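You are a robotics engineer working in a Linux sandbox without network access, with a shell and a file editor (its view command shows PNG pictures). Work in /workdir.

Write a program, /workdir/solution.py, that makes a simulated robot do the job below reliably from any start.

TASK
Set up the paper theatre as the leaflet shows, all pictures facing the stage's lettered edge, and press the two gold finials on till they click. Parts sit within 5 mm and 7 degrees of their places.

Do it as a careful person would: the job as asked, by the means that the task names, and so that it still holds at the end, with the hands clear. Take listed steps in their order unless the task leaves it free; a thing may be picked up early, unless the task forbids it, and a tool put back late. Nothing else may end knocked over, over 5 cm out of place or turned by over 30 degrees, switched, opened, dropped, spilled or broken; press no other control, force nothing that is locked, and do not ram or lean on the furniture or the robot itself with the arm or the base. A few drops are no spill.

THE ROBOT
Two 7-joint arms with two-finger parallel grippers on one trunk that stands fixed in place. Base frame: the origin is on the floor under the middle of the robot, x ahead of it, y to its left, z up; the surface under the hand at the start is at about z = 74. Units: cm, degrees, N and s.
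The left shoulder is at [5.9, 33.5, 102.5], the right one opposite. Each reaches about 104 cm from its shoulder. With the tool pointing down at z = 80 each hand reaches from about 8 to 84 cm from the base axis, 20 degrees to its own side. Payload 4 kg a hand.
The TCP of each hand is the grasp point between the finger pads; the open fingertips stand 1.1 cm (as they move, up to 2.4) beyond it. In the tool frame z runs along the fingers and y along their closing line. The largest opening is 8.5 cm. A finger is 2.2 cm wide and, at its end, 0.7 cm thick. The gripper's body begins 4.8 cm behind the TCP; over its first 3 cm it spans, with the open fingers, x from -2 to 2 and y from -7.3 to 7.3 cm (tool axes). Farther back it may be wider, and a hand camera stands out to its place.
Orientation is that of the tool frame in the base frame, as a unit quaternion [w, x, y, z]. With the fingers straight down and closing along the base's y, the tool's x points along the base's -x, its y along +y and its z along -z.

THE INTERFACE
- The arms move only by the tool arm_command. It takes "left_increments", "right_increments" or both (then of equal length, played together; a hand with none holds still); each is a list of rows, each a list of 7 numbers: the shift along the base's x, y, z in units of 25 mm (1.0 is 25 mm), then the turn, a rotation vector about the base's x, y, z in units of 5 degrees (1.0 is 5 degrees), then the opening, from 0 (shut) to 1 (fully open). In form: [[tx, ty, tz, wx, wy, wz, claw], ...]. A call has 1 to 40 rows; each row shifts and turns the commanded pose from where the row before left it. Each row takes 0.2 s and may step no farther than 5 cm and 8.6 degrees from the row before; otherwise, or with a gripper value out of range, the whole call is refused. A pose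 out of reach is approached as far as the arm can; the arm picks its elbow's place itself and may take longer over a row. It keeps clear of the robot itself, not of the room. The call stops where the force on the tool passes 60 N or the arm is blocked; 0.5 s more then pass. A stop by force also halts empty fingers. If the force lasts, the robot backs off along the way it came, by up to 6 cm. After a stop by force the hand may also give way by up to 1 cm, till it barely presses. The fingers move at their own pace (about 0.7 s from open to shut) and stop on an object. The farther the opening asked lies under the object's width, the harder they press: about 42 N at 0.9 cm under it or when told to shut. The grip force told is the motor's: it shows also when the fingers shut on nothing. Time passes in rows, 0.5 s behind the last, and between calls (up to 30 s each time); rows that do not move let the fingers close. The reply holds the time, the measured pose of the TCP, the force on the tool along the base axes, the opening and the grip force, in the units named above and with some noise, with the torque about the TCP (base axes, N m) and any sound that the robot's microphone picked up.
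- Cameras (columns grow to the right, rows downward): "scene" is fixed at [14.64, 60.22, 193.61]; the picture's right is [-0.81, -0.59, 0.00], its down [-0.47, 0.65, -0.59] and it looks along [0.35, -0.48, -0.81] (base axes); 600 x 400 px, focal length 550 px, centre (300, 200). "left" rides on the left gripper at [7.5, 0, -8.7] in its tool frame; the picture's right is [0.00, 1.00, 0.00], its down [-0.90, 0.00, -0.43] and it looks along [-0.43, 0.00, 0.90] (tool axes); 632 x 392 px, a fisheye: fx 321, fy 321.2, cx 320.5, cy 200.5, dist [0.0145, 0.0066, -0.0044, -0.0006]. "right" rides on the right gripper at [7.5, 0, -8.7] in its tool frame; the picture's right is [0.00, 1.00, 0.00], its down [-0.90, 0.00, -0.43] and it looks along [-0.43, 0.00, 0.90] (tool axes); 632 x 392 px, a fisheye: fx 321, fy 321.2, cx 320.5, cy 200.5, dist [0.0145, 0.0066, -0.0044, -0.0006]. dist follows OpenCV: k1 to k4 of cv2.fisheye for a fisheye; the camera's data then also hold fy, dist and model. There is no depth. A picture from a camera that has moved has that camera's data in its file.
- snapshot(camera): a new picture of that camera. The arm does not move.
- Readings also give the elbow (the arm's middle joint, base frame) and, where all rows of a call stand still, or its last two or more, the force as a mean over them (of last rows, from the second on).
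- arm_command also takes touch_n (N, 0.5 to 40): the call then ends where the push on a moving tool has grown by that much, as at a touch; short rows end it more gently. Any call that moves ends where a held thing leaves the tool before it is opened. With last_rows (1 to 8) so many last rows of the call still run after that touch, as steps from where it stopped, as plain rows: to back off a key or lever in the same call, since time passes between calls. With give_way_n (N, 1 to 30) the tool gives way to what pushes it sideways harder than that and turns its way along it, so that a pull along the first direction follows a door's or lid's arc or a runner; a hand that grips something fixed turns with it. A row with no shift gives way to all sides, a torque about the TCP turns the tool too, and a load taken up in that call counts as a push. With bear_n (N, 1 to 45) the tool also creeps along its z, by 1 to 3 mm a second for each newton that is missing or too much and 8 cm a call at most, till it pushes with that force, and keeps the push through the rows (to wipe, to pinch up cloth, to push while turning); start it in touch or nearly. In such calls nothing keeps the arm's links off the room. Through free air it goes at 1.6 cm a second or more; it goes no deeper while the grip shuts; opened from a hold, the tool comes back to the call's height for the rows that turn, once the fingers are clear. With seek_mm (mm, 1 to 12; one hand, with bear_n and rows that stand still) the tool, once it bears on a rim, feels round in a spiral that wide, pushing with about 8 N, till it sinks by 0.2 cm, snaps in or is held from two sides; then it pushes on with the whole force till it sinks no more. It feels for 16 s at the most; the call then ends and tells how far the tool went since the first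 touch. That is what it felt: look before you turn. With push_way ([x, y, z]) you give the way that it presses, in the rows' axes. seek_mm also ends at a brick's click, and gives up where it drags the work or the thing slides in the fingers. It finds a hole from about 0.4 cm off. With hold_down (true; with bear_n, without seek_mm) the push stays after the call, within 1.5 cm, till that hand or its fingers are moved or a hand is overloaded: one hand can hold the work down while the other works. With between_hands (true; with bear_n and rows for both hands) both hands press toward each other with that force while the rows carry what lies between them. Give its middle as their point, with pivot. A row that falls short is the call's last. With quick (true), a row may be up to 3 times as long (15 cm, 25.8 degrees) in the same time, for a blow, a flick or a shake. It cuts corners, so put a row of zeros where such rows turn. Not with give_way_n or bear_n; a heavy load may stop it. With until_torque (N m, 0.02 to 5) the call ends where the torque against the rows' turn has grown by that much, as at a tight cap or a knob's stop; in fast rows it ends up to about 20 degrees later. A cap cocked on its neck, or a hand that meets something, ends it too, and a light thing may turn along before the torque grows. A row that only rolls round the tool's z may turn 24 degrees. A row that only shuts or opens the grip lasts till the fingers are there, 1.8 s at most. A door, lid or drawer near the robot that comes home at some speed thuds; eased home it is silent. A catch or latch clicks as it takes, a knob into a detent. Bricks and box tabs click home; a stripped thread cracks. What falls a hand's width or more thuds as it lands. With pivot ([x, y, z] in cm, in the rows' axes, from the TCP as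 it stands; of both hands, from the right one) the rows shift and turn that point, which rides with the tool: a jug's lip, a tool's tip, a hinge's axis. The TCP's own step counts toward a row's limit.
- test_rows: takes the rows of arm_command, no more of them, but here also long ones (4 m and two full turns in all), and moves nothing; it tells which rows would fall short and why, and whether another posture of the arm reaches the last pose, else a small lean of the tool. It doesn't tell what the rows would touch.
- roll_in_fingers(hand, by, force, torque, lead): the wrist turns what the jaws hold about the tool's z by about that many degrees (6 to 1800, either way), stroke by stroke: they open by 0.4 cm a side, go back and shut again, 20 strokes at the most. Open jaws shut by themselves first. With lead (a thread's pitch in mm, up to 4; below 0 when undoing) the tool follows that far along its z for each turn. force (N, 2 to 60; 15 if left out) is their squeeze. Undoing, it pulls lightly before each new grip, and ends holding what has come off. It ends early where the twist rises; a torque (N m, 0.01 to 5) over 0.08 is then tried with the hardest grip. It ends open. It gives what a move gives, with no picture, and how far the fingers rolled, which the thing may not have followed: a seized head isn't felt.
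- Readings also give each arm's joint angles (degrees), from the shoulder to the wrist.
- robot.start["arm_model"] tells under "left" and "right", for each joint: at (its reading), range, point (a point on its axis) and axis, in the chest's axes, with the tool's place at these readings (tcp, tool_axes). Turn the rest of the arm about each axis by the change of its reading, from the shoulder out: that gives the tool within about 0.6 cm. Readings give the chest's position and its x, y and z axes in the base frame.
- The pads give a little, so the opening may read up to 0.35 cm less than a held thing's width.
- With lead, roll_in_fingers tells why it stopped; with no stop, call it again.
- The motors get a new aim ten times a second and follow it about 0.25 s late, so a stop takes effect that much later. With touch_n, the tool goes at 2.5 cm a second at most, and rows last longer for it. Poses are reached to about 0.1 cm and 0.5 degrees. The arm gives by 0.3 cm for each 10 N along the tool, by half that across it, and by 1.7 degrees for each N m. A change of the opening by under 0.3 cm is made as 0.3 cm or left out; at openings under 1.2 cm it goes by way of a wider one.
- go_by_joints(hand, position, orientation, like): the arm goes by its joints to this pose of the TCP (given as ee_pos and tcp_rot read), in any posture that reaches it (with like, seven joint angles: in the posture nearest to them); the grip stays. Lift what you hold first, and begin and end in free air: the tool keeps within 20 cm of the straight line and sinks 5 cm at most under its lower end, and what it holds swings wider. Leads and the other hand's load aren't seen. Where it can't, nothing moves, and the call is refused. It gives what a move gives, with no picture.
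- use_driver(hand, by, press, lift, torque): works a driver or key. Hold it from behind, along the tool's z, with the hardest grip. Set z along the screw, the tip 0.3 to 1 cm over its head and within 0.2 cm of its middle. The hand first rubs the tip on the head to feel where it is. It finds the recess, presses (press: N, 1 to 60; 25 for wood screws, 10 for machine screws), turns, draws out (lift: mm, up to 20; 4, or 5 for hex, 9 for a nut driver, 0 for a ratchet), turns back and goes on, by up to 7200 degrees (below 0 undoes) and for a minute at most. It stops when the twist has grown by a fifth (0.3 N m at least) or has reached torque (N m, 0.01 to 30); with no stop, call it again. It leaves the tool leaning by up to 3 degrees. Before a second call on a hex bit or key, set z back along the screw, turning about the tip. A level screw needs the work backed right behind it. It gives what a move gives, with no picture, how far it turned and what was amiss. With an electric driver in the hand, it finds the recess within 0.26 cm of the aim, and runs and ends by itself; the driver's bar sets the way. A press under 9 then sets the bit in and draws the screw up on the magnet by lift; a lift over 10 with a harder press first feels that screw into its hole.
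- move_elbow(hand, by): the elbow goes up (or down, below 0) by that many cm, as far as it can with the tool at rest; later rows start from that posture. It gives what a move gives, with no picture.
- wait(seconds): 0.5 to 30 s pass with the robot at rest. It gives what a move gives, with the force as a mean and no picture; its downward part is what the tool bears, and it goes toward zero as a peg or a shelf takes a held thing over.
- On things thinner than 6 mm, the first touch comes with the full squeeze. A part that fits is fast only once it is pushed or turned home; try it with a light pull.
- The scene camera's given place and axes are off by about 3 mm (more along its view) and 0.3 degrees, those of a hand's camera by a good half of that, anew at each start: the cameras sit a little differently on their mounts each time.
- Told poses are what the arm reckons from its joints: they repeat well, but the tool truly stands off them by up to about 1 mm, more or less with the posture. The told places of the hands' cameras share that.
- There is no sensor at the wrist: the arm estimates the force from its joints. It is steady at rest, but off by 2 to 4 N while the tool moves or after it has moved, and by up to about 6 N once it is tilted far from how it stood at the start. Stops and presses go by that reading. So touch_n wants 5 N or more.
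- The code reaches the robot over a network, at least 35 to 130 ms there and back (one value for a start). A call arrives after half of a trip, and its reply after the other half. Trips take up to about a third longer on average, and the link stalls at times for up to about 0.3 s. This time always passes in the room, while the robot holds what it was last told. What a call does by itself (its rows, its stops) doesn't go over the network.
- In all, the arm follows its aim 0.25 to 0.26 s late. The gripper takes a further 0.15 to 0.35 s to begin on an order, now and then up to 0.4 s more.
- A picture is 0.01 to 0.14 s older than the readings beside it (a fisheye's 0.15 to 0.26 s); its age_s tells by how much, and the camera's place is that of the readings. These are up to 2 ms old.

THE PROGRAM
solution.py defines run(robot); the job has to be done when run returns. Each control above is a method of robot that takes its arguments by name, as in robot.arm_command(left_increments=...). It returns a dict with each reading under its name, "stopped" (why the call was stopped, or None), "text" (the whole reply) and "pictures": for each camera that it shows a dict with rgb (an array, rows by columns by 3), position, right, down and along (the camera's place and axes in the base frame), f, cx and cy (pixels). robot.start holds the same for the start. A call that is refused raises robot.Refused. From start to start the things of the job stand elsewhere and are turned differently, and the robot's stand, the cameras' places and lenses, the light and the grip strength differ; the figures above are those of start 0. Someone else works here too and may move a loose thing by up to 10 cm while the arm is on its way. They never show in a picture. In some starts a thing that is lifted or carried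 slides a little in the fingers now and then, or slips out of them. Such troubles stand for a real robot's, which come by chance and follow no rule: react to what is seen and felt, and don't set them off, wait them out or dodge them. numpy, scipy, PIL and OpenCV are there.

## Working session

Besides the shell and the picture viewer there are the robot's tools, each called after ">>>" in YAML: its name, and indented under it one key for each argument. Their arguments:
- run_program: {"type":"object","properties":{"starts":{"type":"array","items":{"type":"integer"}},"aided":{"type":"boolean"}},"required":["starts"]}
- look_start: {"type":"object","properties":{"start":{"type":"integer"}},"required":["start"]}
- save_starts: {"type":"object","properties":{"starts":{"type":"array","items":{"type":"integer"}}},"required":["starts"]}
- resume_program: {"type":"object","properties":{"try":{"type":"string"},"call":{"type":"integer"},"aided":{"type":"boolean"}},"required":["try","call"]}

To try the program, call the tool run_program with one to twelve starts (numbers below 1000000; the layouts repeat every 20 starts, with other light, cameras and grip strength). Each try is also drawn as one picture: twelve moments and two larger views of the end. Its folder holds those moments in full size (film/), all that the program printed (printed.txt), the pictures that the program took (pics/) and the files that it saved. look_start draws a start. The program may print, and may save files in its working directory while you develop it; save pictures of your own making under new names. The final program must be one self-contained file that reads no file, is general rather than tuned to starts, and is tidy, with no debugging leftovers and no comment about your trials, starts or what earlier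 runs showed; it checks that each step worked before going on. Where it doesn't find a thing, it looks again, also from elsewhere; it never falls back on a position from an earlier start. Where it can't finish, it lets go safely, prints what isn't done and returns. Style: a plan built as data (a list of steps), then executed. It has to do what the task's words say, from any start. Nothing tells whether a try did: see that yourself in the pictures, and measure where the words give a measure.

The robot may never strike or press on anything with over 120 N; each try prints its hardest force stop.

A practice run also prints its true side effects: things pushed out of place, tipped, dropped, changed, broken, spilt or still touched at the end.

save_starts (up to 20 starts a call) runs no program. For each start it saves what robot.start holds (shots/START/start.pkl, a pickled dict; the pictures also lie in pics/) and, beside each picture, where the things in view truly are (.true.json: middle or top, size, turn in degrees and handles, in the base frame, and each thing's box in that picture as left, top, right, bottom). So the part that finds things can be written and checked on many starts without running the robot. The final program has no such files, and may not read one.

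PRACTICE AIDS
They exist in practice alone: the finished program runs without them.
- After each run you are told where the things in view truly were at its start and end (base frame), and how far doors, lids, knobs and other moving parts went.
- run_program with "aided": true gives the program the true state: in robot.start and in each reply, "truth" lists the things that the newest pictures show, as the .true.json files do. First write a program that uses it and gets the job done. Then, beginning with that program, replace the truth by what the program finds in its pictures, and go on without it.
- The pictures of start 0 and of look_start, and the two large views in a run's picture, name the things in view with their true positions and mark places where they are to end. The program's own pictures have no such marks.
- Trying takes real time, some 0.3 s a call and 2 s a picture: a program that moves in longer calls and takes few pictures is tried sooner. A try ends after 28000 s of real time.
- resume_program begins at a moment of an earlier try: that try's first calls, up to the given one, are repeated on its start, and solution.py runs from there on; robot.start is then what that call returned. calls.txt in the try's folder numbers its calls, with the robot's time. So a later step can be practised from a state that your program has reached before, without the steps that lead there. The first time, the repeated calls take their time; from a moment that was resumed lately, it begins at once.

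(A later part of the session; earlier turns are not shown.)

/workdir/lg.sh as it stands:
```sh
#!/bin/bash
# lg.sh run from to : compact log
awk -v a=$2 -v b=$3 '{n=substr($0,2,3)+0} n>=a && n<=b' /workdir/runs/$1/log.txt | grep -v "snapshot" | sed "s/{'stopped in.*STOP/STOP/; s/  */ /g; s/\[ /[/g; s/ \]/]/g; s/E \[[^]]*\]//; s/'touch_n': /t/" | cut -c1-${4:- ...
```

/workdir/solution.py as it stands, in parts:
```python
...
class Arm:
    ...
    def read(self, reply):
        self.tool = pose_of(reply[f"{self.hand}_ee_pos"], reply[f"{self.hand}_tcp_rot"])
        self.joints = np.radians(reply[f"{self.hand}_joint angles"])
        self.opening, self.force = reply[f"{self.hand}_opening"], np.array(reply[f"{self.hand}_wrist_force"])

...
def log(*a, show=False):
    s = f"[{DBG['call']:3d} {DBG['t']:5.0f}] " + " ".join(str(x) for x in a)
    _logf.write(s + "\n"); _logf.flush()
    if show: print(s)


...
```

```bash
cd /workdir; cp tmp/solution_032.py solution.py; cat > tmp/t32.py <<'EOF'
import re,glob,sys
for f in sorted(glob.glob('/workdir/runs/034_*/log.txt')):
    L=open(f).read().split('\n')
    for i,l in enumerate(L):
        if 'slipped' in l and 'finial' not in l:
            name=l.split('the ')[1].split(' slipped')[0]; out=[]; c0=int(l[1:l.index(' ',4)].split()[0]) if False else int(re.match(r'\[ *(\d+)',l)[1])
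            best={}
            for m in L[i+1:]:
                if 'fit measure_fallen' in m or 'fit find_fallen' in m or 'fit <lambda>' in m:
                    c=int(re.match(r'\[ *(\d+)',m)[1]); s=re.search(r'share ([\d.]+) n (\d+)',m); at=re.search(r' at \[([^\]]*)\]',m)[1].split()
                    v=(float(s[1]),int(s[2]),[round(float(x)) for x in at])
                    if v[1]>70 and v>best.get(c,(0,)): best[c]=v
                if 'TROUBLE' in m and 'view of' not in m or re.search(r'op [\d.]+ (1[5-9]|[2-9]\d)\.',m): end=re.sub(r' +',' ',m)[:60]; break
            print(f.split('/')[-2],name,c0,list(best.items())[:3],end)
EOF
python3 tmp/t32.py | cut -c1-230; cat src/c_vision.py | sed -n 95,290p
```

```text
034_start180 backdrop 107 [(129, (0.88, 983, [67, 27, 76])), (136, (0.88, 984, [67, 27, 76]))] [144 346] arm_ l 1 [ 55.37 25.94 85.17 -86.84 -20.34 50.9 ] 
034_start180 pink flower 233 [(255, (0.91, 393, [66, -27, 74])), (261, (0.89, 387, [66, -27, 74]))] [269 629] arm_ r 1 [ 65.35 -27.12 82.73 -109.52 -10.22 2.45]
034_start180 second post 364 [(388, (0.28, 94, [78, 6, 78])), (401, (0.41, 78, [76, -13, 76])), (414, (0.37, 79, [76, 13, 75]))] [492 1240] TROUBLE the second post is nowhere to be seen
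034_start181 backdrop 117 [(141, (0.82, 125, [74, 32, 90])), (147, (0.77, 155, [74, 32, 90]))] [155 366] arm_ l 1 [74.12 32.33 90.1 82.29 -0.32 1.2 ] F [-1
034_start181 arch 300 [(322, (0.93, 593, [63, -45, 77])), (328, (0.91, 755, [63, -45, 77]))] [335 750] arm_ r 1 [ 62.72 -44.85 80.8 -177.02 0.11 -0.23] F
034_start182 first post 335 [(359, (0.85, 359, [81, -13, 75])), (365, (0.89, 584, [81, -13, 75]))] [366 727] TROUBLE no hand finds a grip on the fallen first p
034_start183 backdrop 125 [(147, (0.91, 877, [68, 32, 76])), (155, (0.91, 876, [68, 32, 76]))] [163 391] arm_ l 1 [ 57.2 31.36 85.73 90.54 10.54 -46.21] F 
034_start183 second post 318 [(340, (0.47, 93, [72, -39, 83])), (352, (0.39, 150, [74, -43, 81])), (364, (0.34, 166, [50, -16, 79]))] [389 931] arm_ r 1 [ 45.64 -31.72 77.05 -4.9 8.09 7.25] F [ 
034_start183 arch 436 [(458, (0.91, 247, [66, -41, 77])), (466, (0.94, 550, [65, -40, 77]))] [475 1099] arm_ r 1 [ 65.5 -40.29 80.8 -176.79 0.35 0.1 ] F 
034_start184 backdrop 112 [(135, (0.6, 211, [49, 8, 76])), (147, (0.84, 189, [52, -31, 76])), (153, (0.23, 267, [52, -31, 76]))] [242 638] TROUBLE the backdrop is nowhere to be seen
034_start184 pink flower 517 [(540, (0.41, 78, [69, -8, 84])), (553, (0.42, 163, [61, -6, 82])), (566, (0.41, 104, [61, 5, 77]))] [642 2092] TROUBLE the pink flower is nowhere to be seen
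034_start184 arch 856 [(878, (0.47, 379, [60, 3, 78])), (891, (0.45, 460, [63, -9, 77])), (904, (0.42, 391, [60, 16, 76]))] [987 3168] TROUBLE the arch is nowhere to be seen
034_start185 arch 335 [(359, (0.92, 202, [65, -42, 77])), (365, (0.86, 293, [65, -42, 77]))] [371 709] arm_ r 1 [ 64.8 -42.11 80.69 177.02 0.55 0.7 ] F [
034_start186 apple tree 98 [(125, (0.97, 599, [72, -18, 74])), (133, (0.95, 912, [72, -18, 74]))] [134 289] TROUBLE no hand finds a grip on the fallen apple t
034_start186 backdrop 213 [(235, (0.65, 304, [58, 14, 77])), (247, (0.37, 134, [55, -17, 80])), (260, (0.42, 351, [48, 5, 84]))] [336 835] TROUBLE the backdrop is nowhere to be seen
034_start186 first post 660 [(683, (0.5, 100, [69, -8, 78])), (696, (0.34, 141, [69, 5, 77])), (721, (0.34, 118, [61, -4, 77]))] [785 2231] TROUBLE the first post is nowhere to be seen
034_start187 pink flower 187 [(211, (0.47, 76, [67, 5, 82])), (224, (0.54, 74, [62, -8, 77])), (237, (0.37, 128, [55, 14, 76]))] [313 835] TROUBLE the pink flower is nowhere to be seen
034_start187 second post 644 [(668, (0.44, 149, [61, -11, 78])), (680, (0.31, 82, [63, -4, 78])), (693, (0.88, 346, [63, -19, 78]))] [707 2144] arm_ r 1 [ 61.75 -13.02 79.72 -79.01 -20.6 -2.38]
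034_start187 arch 766 [(788, (0.94, 635, [65, -40, 77])), (794, (0.92, 798, [65, -40, 77]))] [801 2352] arm_ r 1 [ 65.02 -40.47 80.74 179.31 0.11 0.12] F
034_start188 backdrop 112 [(136, (0.51, 406, [64, -13, 77])), (149, (0.54, 321, [76, -6, 77])), (162, (0.5, 194, [69, 37, 75]))] [238 659] TROUBLE the backdrop is nowhere to be seen
034_start189 cottage 48 [(71, (0.83, 101, [65, 26, 74])), (77, (0.79, 219, [65, 26, 74]))] [ 85 214] arm_ l 1 [ 65.16 26.26 82.07 -84.57 1.22 0.02] F [
034_start190 cottage 48 [(71, (0.56, 168, [75, 3, 77])), (84, (0.47, 96, [73, -9, 80])), (97, (0.9, 170, [64, 22, 74]))] [111 323] arm_ l 1 [ 64.28 21.87 82.05 -101.77 0.77 0.41] F 
034_start190 backdrop 185 [(209, (0.81, 136, [74, 27, 90])), (215, (0.79, 438, [74, 27, 75]))] [221 600] arm_ l 1 [ 73.54 26.59 88.88 -102.34 0.2 -0.3 ] F 
034_start190 first post 374 [(398, (0.93, 429, [70, -16, 78])), (404, (0.95, 640, [70, -16, 78]))] [411 965] arm_ r 1 [ 71.1 -5.92 79.5 -96.83 -0.24 5.43] F [-
034_start191 toadstool 216 [(239, (0.95, 474, [54, 36, 76])), (245, (0.94, 708, [54, 36, 76]))] [254 503] TROUBLE the fingers missed the toadstool
034_start191 toadstool 333 [] [355 782] arm_ r 1 [ 56.44 -20.95 79.68 -89.15 -10.15 -1.31]
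034_start191 first post 388 [(411, (0.92, 437, [62, -18, 78])), (417, (0.77, 521, [62, -18, 78]))] [424 919] arm_ r 1 [ 58.87 -8.39 79.48 -68.87 -0.11 -5.91] F
034_start191 arch 496 [(520, (0.94, 480, [65, -38, 77])), (526, (0.91, 546, [65, -38, 77]))] [536 1179] arm_ r 1 [ 64.47 -37.75 80.62 -179.54 -0.23 0.57]

    def only(self, chosen):
        return Edges(*(column[chosen] for column in self))

    def moved(self, pose):
        rotation = pose[:3, :3].T
        return Edges(apply(pose, self.points), self.along @ rotation, self.outward @ rotation, self.step, self.trust)


def in_picture(view, edges):
    """Where edges (in the base frame) lie in the picture, with the outward normal there."""
    pixels = view.project(edges.points)
    along = unit(view.project(edges.points + 0.02 * edges.along) - pixels)
    normals = along[:, ::-1] * (1, -1)
    outward = view.project(edges.points + 0.02 * edges.outward) - pixels
    return pixels, normals * np.where((normals * outward).sum(1) < 0, -1, 1)[:, None]


def agreement(change, step, trust):
    """From -1 to 1: how well seen changes of tones agree with the expected steps."""
    weight = np.stack([trust, np.ones_like(trust), np.ones_like(trust)], -1)
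    change, step = change * weight, unit(step * weight)
    size = norm(change)
    return np.where(norm(step) > 0.5, (change * step).sum(-1), 0.8 * size) / np.sqrt(size ** 2 + 0.1 ** 2)


Marks = namedtuple("Marks", "view points pixels normals weights expected")


def mark_edges(view, edges, pose, span, screens=None):
    """Searches the picture across each edge sample, span cm to either side."""
    world = edges.moved(pose)
    seen = view.sees(world.points, screens)
    edges, world = edges.only(seen), world.only(seen)
    if not seen.any():
        return Marks(view, np.zeros((0, 3)), np.zeros((0, 2)), np.zeros((0, 2)), np.zeros(0), 0)
    pixels, normals = in_picture(view, world)
    reach = np.clip(span * view.lens["f"] / norm(world.points - view.eye), 1.6, 24)
    offsets = np.arange(-np.ceil(reach.max()) - 2, np.ceil(reach.max()) + 2.1, 0.5)
    lines = pixels[:, None] + offsets[None, :, None] * normals[:, None]
    sideways = (normals[:, ::-1] * (1, -1))[:, None]
    rgb = sum(sample(view.rgb, lines + side * sideways) for side in (-1.2, 0, 1.2)) / 3
    tone = tones(rgb)
    change, offsets = tone[:, 4:] - tone[:, :-4], offsets[2:-2]
    fits = agreement(change, edges.step[:, None], edges.trust[:, None])
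    merit = fits * np.abs(fits) * norm(change) ** 0.5 * np.exp(-0.5 * (offsets / reach[:, None]) ** 2)
    best = np.clip(np.where(np.abs(offsets) <= reach[:, None], merit, -9).argmax(1), 2, len(offsets) - 3)
    rows = np.arange(len(best))
    slope = rgb[:, 3:-1] - rgb[:, 1:-3]
    slope = (slope * unit(rgb[rows, best + 4] - rgb[rows, best])[:, None]).sum(-1)
    for _ in range(2):
        climb = np.stack([slope[rows, best + i] for i in (-1, 0, 1)]).argmax(0) - 1
        best = np.clip(best + climb, 1, len(offsets) - 2)
    before, peak, after = (slope[rows, best + i] for i in (-1, 0, 1))
    bend = np.minimum(before - 2 * peak + after, -1e-6)
    found = offsets[best] + 0.5 * np.clip(0.5 * (before - after) / bend, -0.6, 0.6)
    weights = fits[rows, best]
    good = (weights > 0.35) & (peak >= before) & (peak >= after) & (np.abs(found) <= reach + 0.5)
    return Marks(view, edges.points[good], (pixels + found[:, None] * normals)[good], normals[good],
                 weights[good], len(rows))


def misses(marks, pose, camera=None):
    """How many pixels each marked edge lies off the thing at this pose."""
    return ((marks.view.project(apply(pose, marks.points), camera) - marks.pixels) * marks.normals).sum(1)


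def softened(residuals, scale):
    """Residuals shrunk so that least squares on them all but ignores the outliers."""
    return residuals * scale / np.sqrt(scale ** 2 + residuals ** 2)


class Fit(namedtuple("Fit", "pose count expected")):
    """A pose, with how many edge samples were met of those expected."""

    @classmethod
    def of(cls, pose, marks):
        return cls(pose, sum(int((np.abs(misses(mark, pose)) < 1.1).sum()) for mark in marks),
                   sum(mark.expected for mark in marks))

    @property
    def share(self):
        return self.count / max(1, self.expected)


def fit_pose(edges_of, pose, views, leeway, spans=(0.5, 0.25, 0.1), screens=None):
    """Refines a pose till the thing's edges lie on those in the pictures.

    edges_of gives the edges seen from an eye in the thing's frame. leeway is how far the pose may be off
    in each of its six freedoms (0: not at all).
    """
    leeway = np.array(leeway, float)
    free = leeway > 0
    values, first = np.zeros(free.sum()), pose

    def pose_at(values):
        six = np.zeros(6)
        six[free] = values * leeway[free]
        return first @ nudge(six)

    for span in spans:
        marks = [mark_edges(view, edges_of(apply(inverse(pose), view.eye)), pose, span, screens) for view in views]
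        if sum(len(mark.points) for mark in marks) < 4:
            break
        scales = [max(0.7, 0.4 * span * mark.view.lens["f"] / norm(mark.view.eye - pose[:3, 3])) for mark in marks]

        def residuals(values):
            trial = pose_at(values)
            return np.concatenate([softened(misses(mark, trial), scale) * mark.weights
                                   for mark, scale in zip(marks, scales)] + [values])

        values = least_squares(residuals, values, method="lm", max_nfev=25 * (1 + len(values)), xtol=1e-4, ftol=1e-5).x
        pose = pose_at(values)
    return Fit.of(pose, marks)


def fit_mount(edges_of, pose, views, mount):
    """Finds how a hand's camera sits from its views of one level thing; gives the mount and the thing's pose."""
    leeway = np.concatenate([(2, 2, 5), (0.2, 0.2, 0.25, 0.2, 0.2, 0.2), np.full(3 * len(views), 0.02)])
    values, first = np.concatenate([np.zeros(3), mount, np.zeros(3 * len(views))]) / leeway, pose

    def unpack(values):
        values = values * leeway
        cameras = [shift(*wobble) @ view.told @ nudge(values[3:9]) for view, wobble in zip(views, values[9:].reshape(-1, 3))]
        return first @ placed(values[0], values[1], 0, values[2]), values[3:9], cameras

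    for span in (0.5, 0.25, 0.1):
        marks = [mark_edges(view, edges_of(apply(inverse(pose), view.eye)), pose, span) for view in views]

        def residuals(values):
            trial, _, cameras = unpack(values)
            return np.concatenate([softened(misses(mark, trial, camera), max(0.8, 6 * span)) * mark.weights
                                   for mark, camera in zip(marks, cameras)] + [values])

        values = least_squares(residuals, values, method="lm", xtol=1e-4, ftol=1e-5).x
        pose, mount, cameras = unpack(values)
        for view, camera in zip(views, cameras):
            view.pose = camera
    return mount, Fit.of(pose, marks)


def match_poses(edges_of, poses, views, blur=0.0, screens=None, most=120):
    """A score for each of many like poses: how well the edges agree with the pictures, blurred by so many cm."""
    poses = np.asarray(poses)
    middle = poses[len(poses) // 2]
    total, count = np.zeros(len(poses)), np.zeros(len(poses))
    for view in views:
        edges = edges_of(apply(inverse(middle), view.eye))
        edges = edges.only(view.sees(apply(middle, edges.points), screens))
        if not len(edges.points):
            continue
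        edges = edges.only(slice(None, None, -(-len(edges.points) // most)))
        width = max(1.2, blur * view.lens["f"] / norm(middle[:3, 3] - view.eye))
        image = cv2.GaussianBlur(view.tones, (0, 0), 0.6 * width) if width > 1.2 else view.tones
        points = edges.points @ poses[:, :3, :3].transpose(0, 2, 1) + poses[:, None, :3, 3]
        pixels = view.project(points)
        normals = width * in_picture(view, edges.moved(middle))[1]
        change = sample(image, pixels + normals) - sample(image, pixels - normals)
        fits, plain = agreement(change, edges.step, edges.trust) * view.frames(pixels), ~edges.step.any(1)
        total += fits[:, ~plain].sum(1) + 1.25 * norm((fits[:, plain, None] * unit(change[:, plain])).sum(1))
        count += len(edges.points)
    return total / np.maximum(count, 1)


def sweep_level(views, edges, height, area, yaws, keep=6):
    """The likeliest poses of a level outline at this height, anywhere in the area (x0, x1, y0, y1)."""
    cell, rim = 0.5, 21.0
    xs, ys = np.arange(area[0] - rim, area[1] + rim, cell), np.arange(area[2] - rim, area[3] + rim, cell)
    ground = np.stack([*np.meshgrid(xs, ys), np.full((len(ys), len(xs)), height)], -1)
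    weight = np.array([edges.trust[0], 1, 1], np.float32)
    step = unit(edges.step[0] * weight)
    field, cover = np.zeros((len(ys), len(xs), 2), np.float32), np.zeros((len(ys), len(xs), 1), np.float32)
    for view in views:
        seen = view.sees(ground.reshape(-1, 3)).reshape(ground.shape[:2]).astype(np.uint8)
        seen = cv2.erode(seen, np.ones((3, 3), np.uint8))[..., None]
        flat = cv2.GaussianBlur(sample(cv2.GaussianBlur(view.tones, (0, 0), 1.5), view.project(ground)), (0, 0), 0.8)
        slopes = np.stack(np.gradient(flat * weight, axis=(1, 0)), 2) * 2
        field += seen * (slopes @ step) / np.sqrt((slopes ** 2).sum((2, 3)) + 0.06 ** 2)[..., None]
        cover += seen
    field /= np.maximum(cover, 1)
    size, found = int(2 * rim / cell) + 1, []
    for yaw in yaws:
        turned = edges.moved(turn(2, yaw))
        stamp = np.zeros((size, size, 2), np.float32)
        cells = np.round(turned.points[:, :2] / cell).astype(int) + size // 2
        stamp[cells[:, 1], cells[:, 0]] = turned.outward[:, :2]
        scores = cv2.matchTemplate(field, stamp, cv2.TM_CCORR)
        for _ in range(3):
            _, score, _, (i, j) = cv2.minMaxLoc(scores)
            found.append((score, area[0] + i * cell, area[2] + j * cell, yaw))
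            cv2.circle(scores, (i, j), 8, -1e9, -1)
    best = []
    for _, x, y, yaw in sorted(found, reverse=True):
        if all(np.hypot(x - other[0], y - other[1]) > 3 or abs(wrap(2 * (yaw - other[2]))) > 24 for other in best):
            best.append((x, y, yaw))
    return [placed(x, y, height, yaw) for x, y, yaw in best[:keep]]
```

```bash
cd /workdir && F='measure_fallen\|gold_balls\|measure_finial\|find_slabs\|find_room'; ./lg.sh 034_start181 147 162 150 | grep -v "$F" | head -20; echo; ./lg.sh 034_start190 404 425 150 | grep -v "$F" | head -24; echo;  ./lg.sh 034_start191 245 345 150 | grep -v "$F" | grep -v " r [0-9]" | grep "TROUBLE\|{t\| l 1 \|fit find_f\|STOP" | head -40
```

```text
[147 348] fit find_fallen backdrop share 0.77 n 155 moved [-0.04 0.04 0.17] [-2.2 0.45 -1.45] at [74.16 32.36 89.88] -98.2 [(147, [73.7, 32.2, 82.6], 
[148 352] arm_ l 1 [62.81 39.28 84.21 -165.17 -19.98 -0.07] F [-0.3 -0.8 2.5] op 1.52 0.0  
[149 354] arm_ l 6 [54.77 39.3 88.26 -165.05 -20. -0.05] F [3.8 -0.8 2.3] op 1.52 0.0  
[150 360] go_b l 0 J [0. 46. -0. 57. -0. 78. 98.] [66.22 32.42 94.06 81.81 -0.31 0.87] F [-0.6 0.7 1.6] op 1.52 0.0  
[151 362] arm_ l 5 [74.17 32.4 94.11 81.81 -0.31 0.87] F [0.5 0.8 2.7] op 1.52 0.0  
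[153 363] fit check_unmoved backdrop share 0.00 n 0 moved [0. 0. 0.] [0. 0. 0.] at [74.16 32.36 89.88] -98.2 [(153, [73.7, 32.2, 82.6], -97.0, 0)]
[154 365] arm_ l 4 {t12} [74.19 32.3 90.09 81.81 -0.31 0.87] F [0.3 0.7 1.7] op 1.52 0.1  
[155 366] arm_ l 1 [74.12 32.33 90.1 82.29 -0.32 1.2] F [-1.2 0.6 2.1] op 0.3 37.8  
[156 368] arm_ l 3 [74.21 32.32 92.09 81.81 -0.22 0.8] F [0.8 0. 0.8] op 0.3 37.2  
[157 370] arm_ r 1 [39.01 -36.02 105.04 -60. 0.02 -0.26] F [0.1 -3.6 -1.8] op 1.44 0.1  
[157 370] TROUBLE the left hand has no free way
[158 375] arm_ l 8 {t20} [74.14 32.37 104.07 81.77 0.63 -5.4] F [0.7 0.8 0.6] op 0.3 37.8  
[159 379] go_b l 0 J [-13. 6. -1. 100. -0. 74. 132.] [40. 39.99 105.01 60.26 -0.02 -0.26] F [1.1 1.4 1.2] op 0.3 37.6  
[160 382] arm_ r 10 [52.03 -19.02 104.01 0.12 5.16 0.22] F [4. -0.6 -2.5] op 1.44 0.0  
[161 384] arm_ r 1 [52.03 -19.02 104.02 0.12 5.16 0.22] F [3.9 -0.6 -2.4] op 8.51 0.0  

[404 954] fit find_fallen first post share 0.95 n 640 moved [-0.02 -0.02 0.02] [-0.15 0.09 8.74] at [70.15 -15.91 77.74] 173.2 [(404, [69.8, -36.2, 83
[405 956] arm_ r 1 [66.74 -6.5 87.19 -120.07 -20.02 0.11] F [-1.4 0.7 1.] op 2.59 0.0  
[406 958] arm_ r 6 [70.69 -5.93 84.46 -96.66 -0.05 5.11] F [-1.6 0. 0.2] op 2.59 0.1  
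[408 959] fit check_unmoved first post share 0.86 n 105 moved [-0.08 -0.14 0.] [0. 0. 0.] at [70.21 -15.92 77.59] 173.2 [(408, [69.8, -36.2, 83.9], -9
[409 961] arm_ r 4 {t12} [71.03 -6.02 80.46 -96.68 -0.4 5.42] F [-0.3 0.1 -0.1] op 2.59 0.1  
[410 964] arm_ r 9 {t6} [71.16 -6.01 79.5 -96.68 -0.4 5.42] F [-1.5 -0.1 4.7] op 2.63 0.7  
[411 965] arm_ r 1 [71.1 -5.92 79.5 -96.83 -0.24 5.43] F [-2.3 0.1 4.6] op 1.37 38.4  
[412 966] arm_ r 3 [71.14 -5.96 81.33 -96.84 -0.41 5.42] F [1.4 -0.3 0.] op 1.37 38.5  
[413 970] arm_ r 10 [69.65 -6.67 110.3 -97.39 -4.22 12.26] F [1.3 -0.8 0.3] op 1.37 39.1  
[414 980] go_b r 0 J [41. -8. -17. 133. 77. 47. -112.] [42.02 -15.98 110.32 179.98 -59.9 0.26] F [-1.6 1.1 0.5] op 1.37 38.5  
[415 981] arm_ r 3 [42.01 -15.99 107.92 -180. -60.26 0.] F [-1.3 1.4 0.3] op 1.37 38.3  
[416 984] arm_ l 12 [44.56 -0.74 114.58 60.01 -40.04 0.16] F [-0.8 2.1 -1.2] op 8.53 0.1  
[418 985] fit measure first post share 0.78 n 54 moved [0.1 0.03 0.] [0. -0.54 0.] at [38.45 -16.02 98.47] 180.0 [(418, [69.8, -36.2, 83.9], -99.0, 0)
[419 988] arm_ l 12 [40.01 40.01 104.99 59.9 0.14 -0.21] F [-1. 0.9 1.9] op 8.53 0.1  
[419 988] TROUBLE the right hand has no free way
[420 998] arm_ r 7 [41.94 -15.94 117.98 179.9 -60.41 -0.06] F [-0.8 1.1 -1.] op 1.37 38.9  
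[421 1002] go_b r 0 J [16. 13. -14. 68. 3. 100. -28.] [41.96 -15.96 117.96 180. -0.11 0.23] F [-0.1 0.4 -0.2] op 1.37 38.6  
[422 1011] go_b r 0 J [-8. 3. -3. 79. 0. 98. 125.] [39.03 -36.02 117.99 -60.26 0.12 -0.2] F [-0.6 -0.8 0.2] op 1.37 38.5  
[423 1012] arm_ r 5 [38.97 -35.98 104.97 -59.75 0.04 0.16] F [0.9 -0.2 -0.1] op 1.37 38.6  
[424 1015] arm_ l 10 [52. 16.9 104. 0.12 4.93 0.11] F [-1.8 2.2 0.5] op 8.53 0.0  

[245 480] fit find_fallen toadstool share 0.94 n 708 moved [0. 0.03 -0.01] [0.41 -0.1 0.83] at [53.71 36.23 75.83] -85.0 [(245, [56.4, 36.3, 75.7], -8
[246 484] arm_ l 1 [50.76 47.32 84.24 59.74 -20.09 -0.29] F [1.1 0.5 0.6] op 6.69 0.0  
[250 496] arm_ l 4 {t12} [56.5 36.43 78.07 -175.08 1.23 -0.63] F [0.6 -2.1 -0.1] op 6.69 0.0  
[251 498] arm_ l 9 {t6} [56.55 36.48 77.37 -175.08 1.24 -0.51] F [1.1 -0.2 2.4] op 6.69 0.1  STOP stopped in row 8 (left hand): the force on the tool 
[252 499] arm_ l 1 [56.56 36.46 77.58 -175.08 1.23 -0.63] F [1.2 -1.4 1.] op 6.69 0.0  
[253 502] arm_ l 1 [56.68 36.45 78.08 -174.73 0.44 -0.36] F [-1.8 -2.1 9.3] op 4.56 5.2  
[254 503] arm_ l 1 [56.69 36.38 78.13 -174.84 0.33 -0.36] F [-0.2 -0.5 0.3] op 6.72 0.1  
[254 503] TROUBLE the fingers missed the toadstool
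[255 508] arm_ l 8 {t20} [56.52 36.41 89.69 -174.85 1.01 -0.39] F [-0.2 -1.8 2.] op 6.72 0.0  
[258 521] arm_ l 1 [52. 16.99 103.99 0.22 5.04 -0.24] F [0.7 -0.4 0.] op 8.51 0.0  
[282 587] fit find_fallen toadstool share 0.88 n 668 moved [0.04 0.01 -0.01] [-0.16 -0.35 1.44] at [53.71 36.35 75.79] -84.6 [(282, [56.4, 36.5, 75.7]
[283 590] arm_ l 1 [48.67 44.15 83.54 119.82 -39.86 -0.27] F [-0.7 0.5 0.6] op 6.72 0.1  
[287 602] arm_ l 4 {t12} [56.53 36.53 78.06 -174.28 0.73 -1.41] F [-0.8 -1.1 0.6] op 6.72 0.1  
[288 604] arm_ l 9 {t6} [56.54 36.55 77.38 -174.39 0.52 -1.06] F [-1.3 0.2 2.1] op 6.72 0.1  STOP stopped in row 9 (left hand): the force on the tool 
[289 605] arm_ l 1 [56.55 36.51 77.59 -174.39 0.52 -1.17] F [-0.1 -0.4 0.7] op 6.72 0.0  
[290 607] arm_ l 1 [56.67 36.61 77.97 -174.62 0.27 -1.5] F [0.6 0.4 3.2] op 4.8 0.5  STOP stopped in row 1 (left hand): the held thing left the tool; 
[290 607] TROUBLE stopped in row 1 (left hand): the held thing left the tool; the commanded pose is now the measured one
[291 613] arm_ l 8 {t20} [56.64 36.6 89.87 -174.62 0.39 -1.39] F [-0.1 -0.4 0.1] op 4.8 0.1  
[294 626] arm_ l 1 [52.01 17.01 103.99 0.23 4.93 0.1] F [1.4 -1.9 -1.2] op 8.48 0.1  
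[318 692] fit find_fallen toadstool share 0.90 n 684 moved [0. 0.04 -0.01] [0.46 0.11 1.09] at [53.69 36.92 75.81] -84.4 [(318, [56.4, 37.1, 75.7], -8
[319 695] arm_ l 1 [48.55 44.66 83.57 120.34 -40.06 -0.2] F [1.2 0.6 1.4] op 6.69 0.0  
[323 707] arm_ l 4 {t12} [56.49 37.15 77.99 -174.16 1.23 -0.64] F [0.3 0. 0.] op 6.69 0.0  
[324 709] arm_ l 9 {t6} [56.52 37.19 77.35 -174.16 1.12 -0.52] F [0.8 -0.4 1.8] op 6.69 0.3  STOP stopped in row 9 (left hand): the force on the tool 
[325 710] arm_ l 1 [56.51 37.18 77.55 -174.16 1.23 -0.64] F [0.1 -1.1 -0.6] op 6.69 0.0  
[326 711] arm_ l 1 [56.55 37.23 77.67 -174.27 1.01 -0.51] F [1. -0.3 4.1] op 5.47 17.7  
[333 745] arm_ l 1 [40. -0.01 97.97 99.99 -35.91 20.06] F [0.5 1.4 0.4] op 5.89 0.0  
[333 745] TROUBLE the toadstool slipped out of the fingers
[334 747] arm_ l 8 {t20} [40.03 -0.03 101.23 99.99 -35.91 20.06] F [1.3 -0.5 1.] op 5.89 0.0  
[339 759] arm_ l 1 [51.92 16.97 104.01 -0.23 4.93 0.01] F [-0.3 0.2 0.7] op 8.48 0.0  
```

```bash
cd /workdir && F='measure_fallen\|gold_balls\|measure_finial\|find_slabs\|find_room'; grep "TROUBLE\|fit find_fallen\|DROPPING" runs/034_start180/log.txt | grep -v "view of" | sed 's/  */ /g' | cut -c1-170 | tail -8;  grep "TROUBLE\|fit find_fallen\|DROPPING" runs/034_start182/log.txt | grep -v "view of" | sed 's/  */ /g' | cut -c1-170 | tail -8; grep "fit measure_fallen" runs/034_start182/log.txt | awk '{c=$1$2; for(i=1;i<=NF;i++) if($i=="share"){s=$(i+1);n=$(i+3)}; if(n>70&&s>b[c]){b[c]=s;l[c]=$0}} END{for(c in l) print l[c]}' | sed 's/  */ /g' | sort | cut -c1-140 | sed 's/moved.* at//' | head -8
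```

```text
[233 552] TROUBLE the pink flower slipped out of the fingers
[261 609] fit find_fallen pink flower share 0.89 n 387 moved [ 0. 0. -0.] [ 0.04 -0.03 0.03] at [ 65.77 -26.87 74.45] -109.5 [(261, [65.6, -26.9, 78.9], -109.0, 3)]
[360 797] DROPPING second post
[364 804] TROUBLE the second post slipped out of the fingers
[492 1240] TROUBLE the second post is nowhere to be seen
[545 1418] fit find_fallen second post share 0.67 n 10 moved [ 0.04 -0.08 -0.02] [-0.01 -0.02 0. ] at [75.82 13.15 74.94] -170.1 [(545, [72.3, -38.9, 83.9], -118.0, 0), (
[546 1424] TROUBLE no hand finds a grip on the fallen second post
[663 1830] TROUBLE the second post is nowhere to be seen
[332 642] DROPPING first post
[335 649] TROUBLE the first post slipped out of the fingers
[365 717] fit find_fallen first post share 0.89 n 584 moved [0.07 0.09 0.01] [ 0.16 -0.03 -10.88] at [ 81.4 -12.57 74.61] 176.3 [(365, [71.6, -36.1, 83.9], -91.0, 0), (36
[366 727] TROUBLE no hand finds a grip on the fallen first post
[489 1149] TROUBLE the first post is nowhere to be seen
[613 1615] TROUBLE the first post is nowhere to be seen
[359 707] fit measure_fallen first post share 0.85 n 359  [ 81.47 -12.58 74.53] 176.5 [(359, [7
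[386 759] fit measure_fallen first post share 0.67 n 287  [82.47 4.21 74.69] -3.7 [(386, [71.
[398 804] fit measure_fallen first post share 0.61 n 289  [82.42 2.98 74.73] -3.7 [(398, [71.6,
[411 858] fit measure_fallen first post share 0.46 n 200  [81.63 -9.06 74.83] 176.4 [(411, [71.
[424 906] fit measure_fallen first post share 0.31 n 149  [ 81.52 -12.11 74.54] -133.7 [(424, [7
[438 960] fit measure_fallen first post share 0.35 n 150  [89.3 -1.56 74.09] -153.2 [(438, [71
[450 1003] fit measure_fallen first post share 0.38 n 104  [ 51.46 -14.83 78.21] 99.8 [(450, [
[463 1054] fit measure_fallen first post share 0.42 n 75  [73.74 8.72 77.36] -77.7 [(463, [71
```

```bash
cd /workdir; ls; wc -l src/*.py; cmp solution.py tmp/solution_032.py && echo same; cat build.sh; nproc
```

```text
__pycache__
base.py
both.sh
build.sh
cam.py
ed.py
ex1.py
ex2.py
fake.py
kin.py
lg.sh
lib.py
mkres.py
mont.py
pics
runs
shots
sm.sh
solution.py
src
start0
tmp
truth.py
   167 src/a_geometry.py
   158 src/b_hand.py
   290 src/c_vision.py
   505 src/d_parts.py
   418 src/e_motion.py
   333 src/f_looking.py
   532 src/g_skills.py
    90 src/h_plan.py
   154 src/z_debug.py
    54 src/z_drop.py
  2701 total
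same
#!/bin/bash
# build.sh [extra files...]: joins the sources into solution.py
cd /workdir && cat src/[a-h]_*.py "$@" > solution.py && python3 -m py_compile solution.py
2
```

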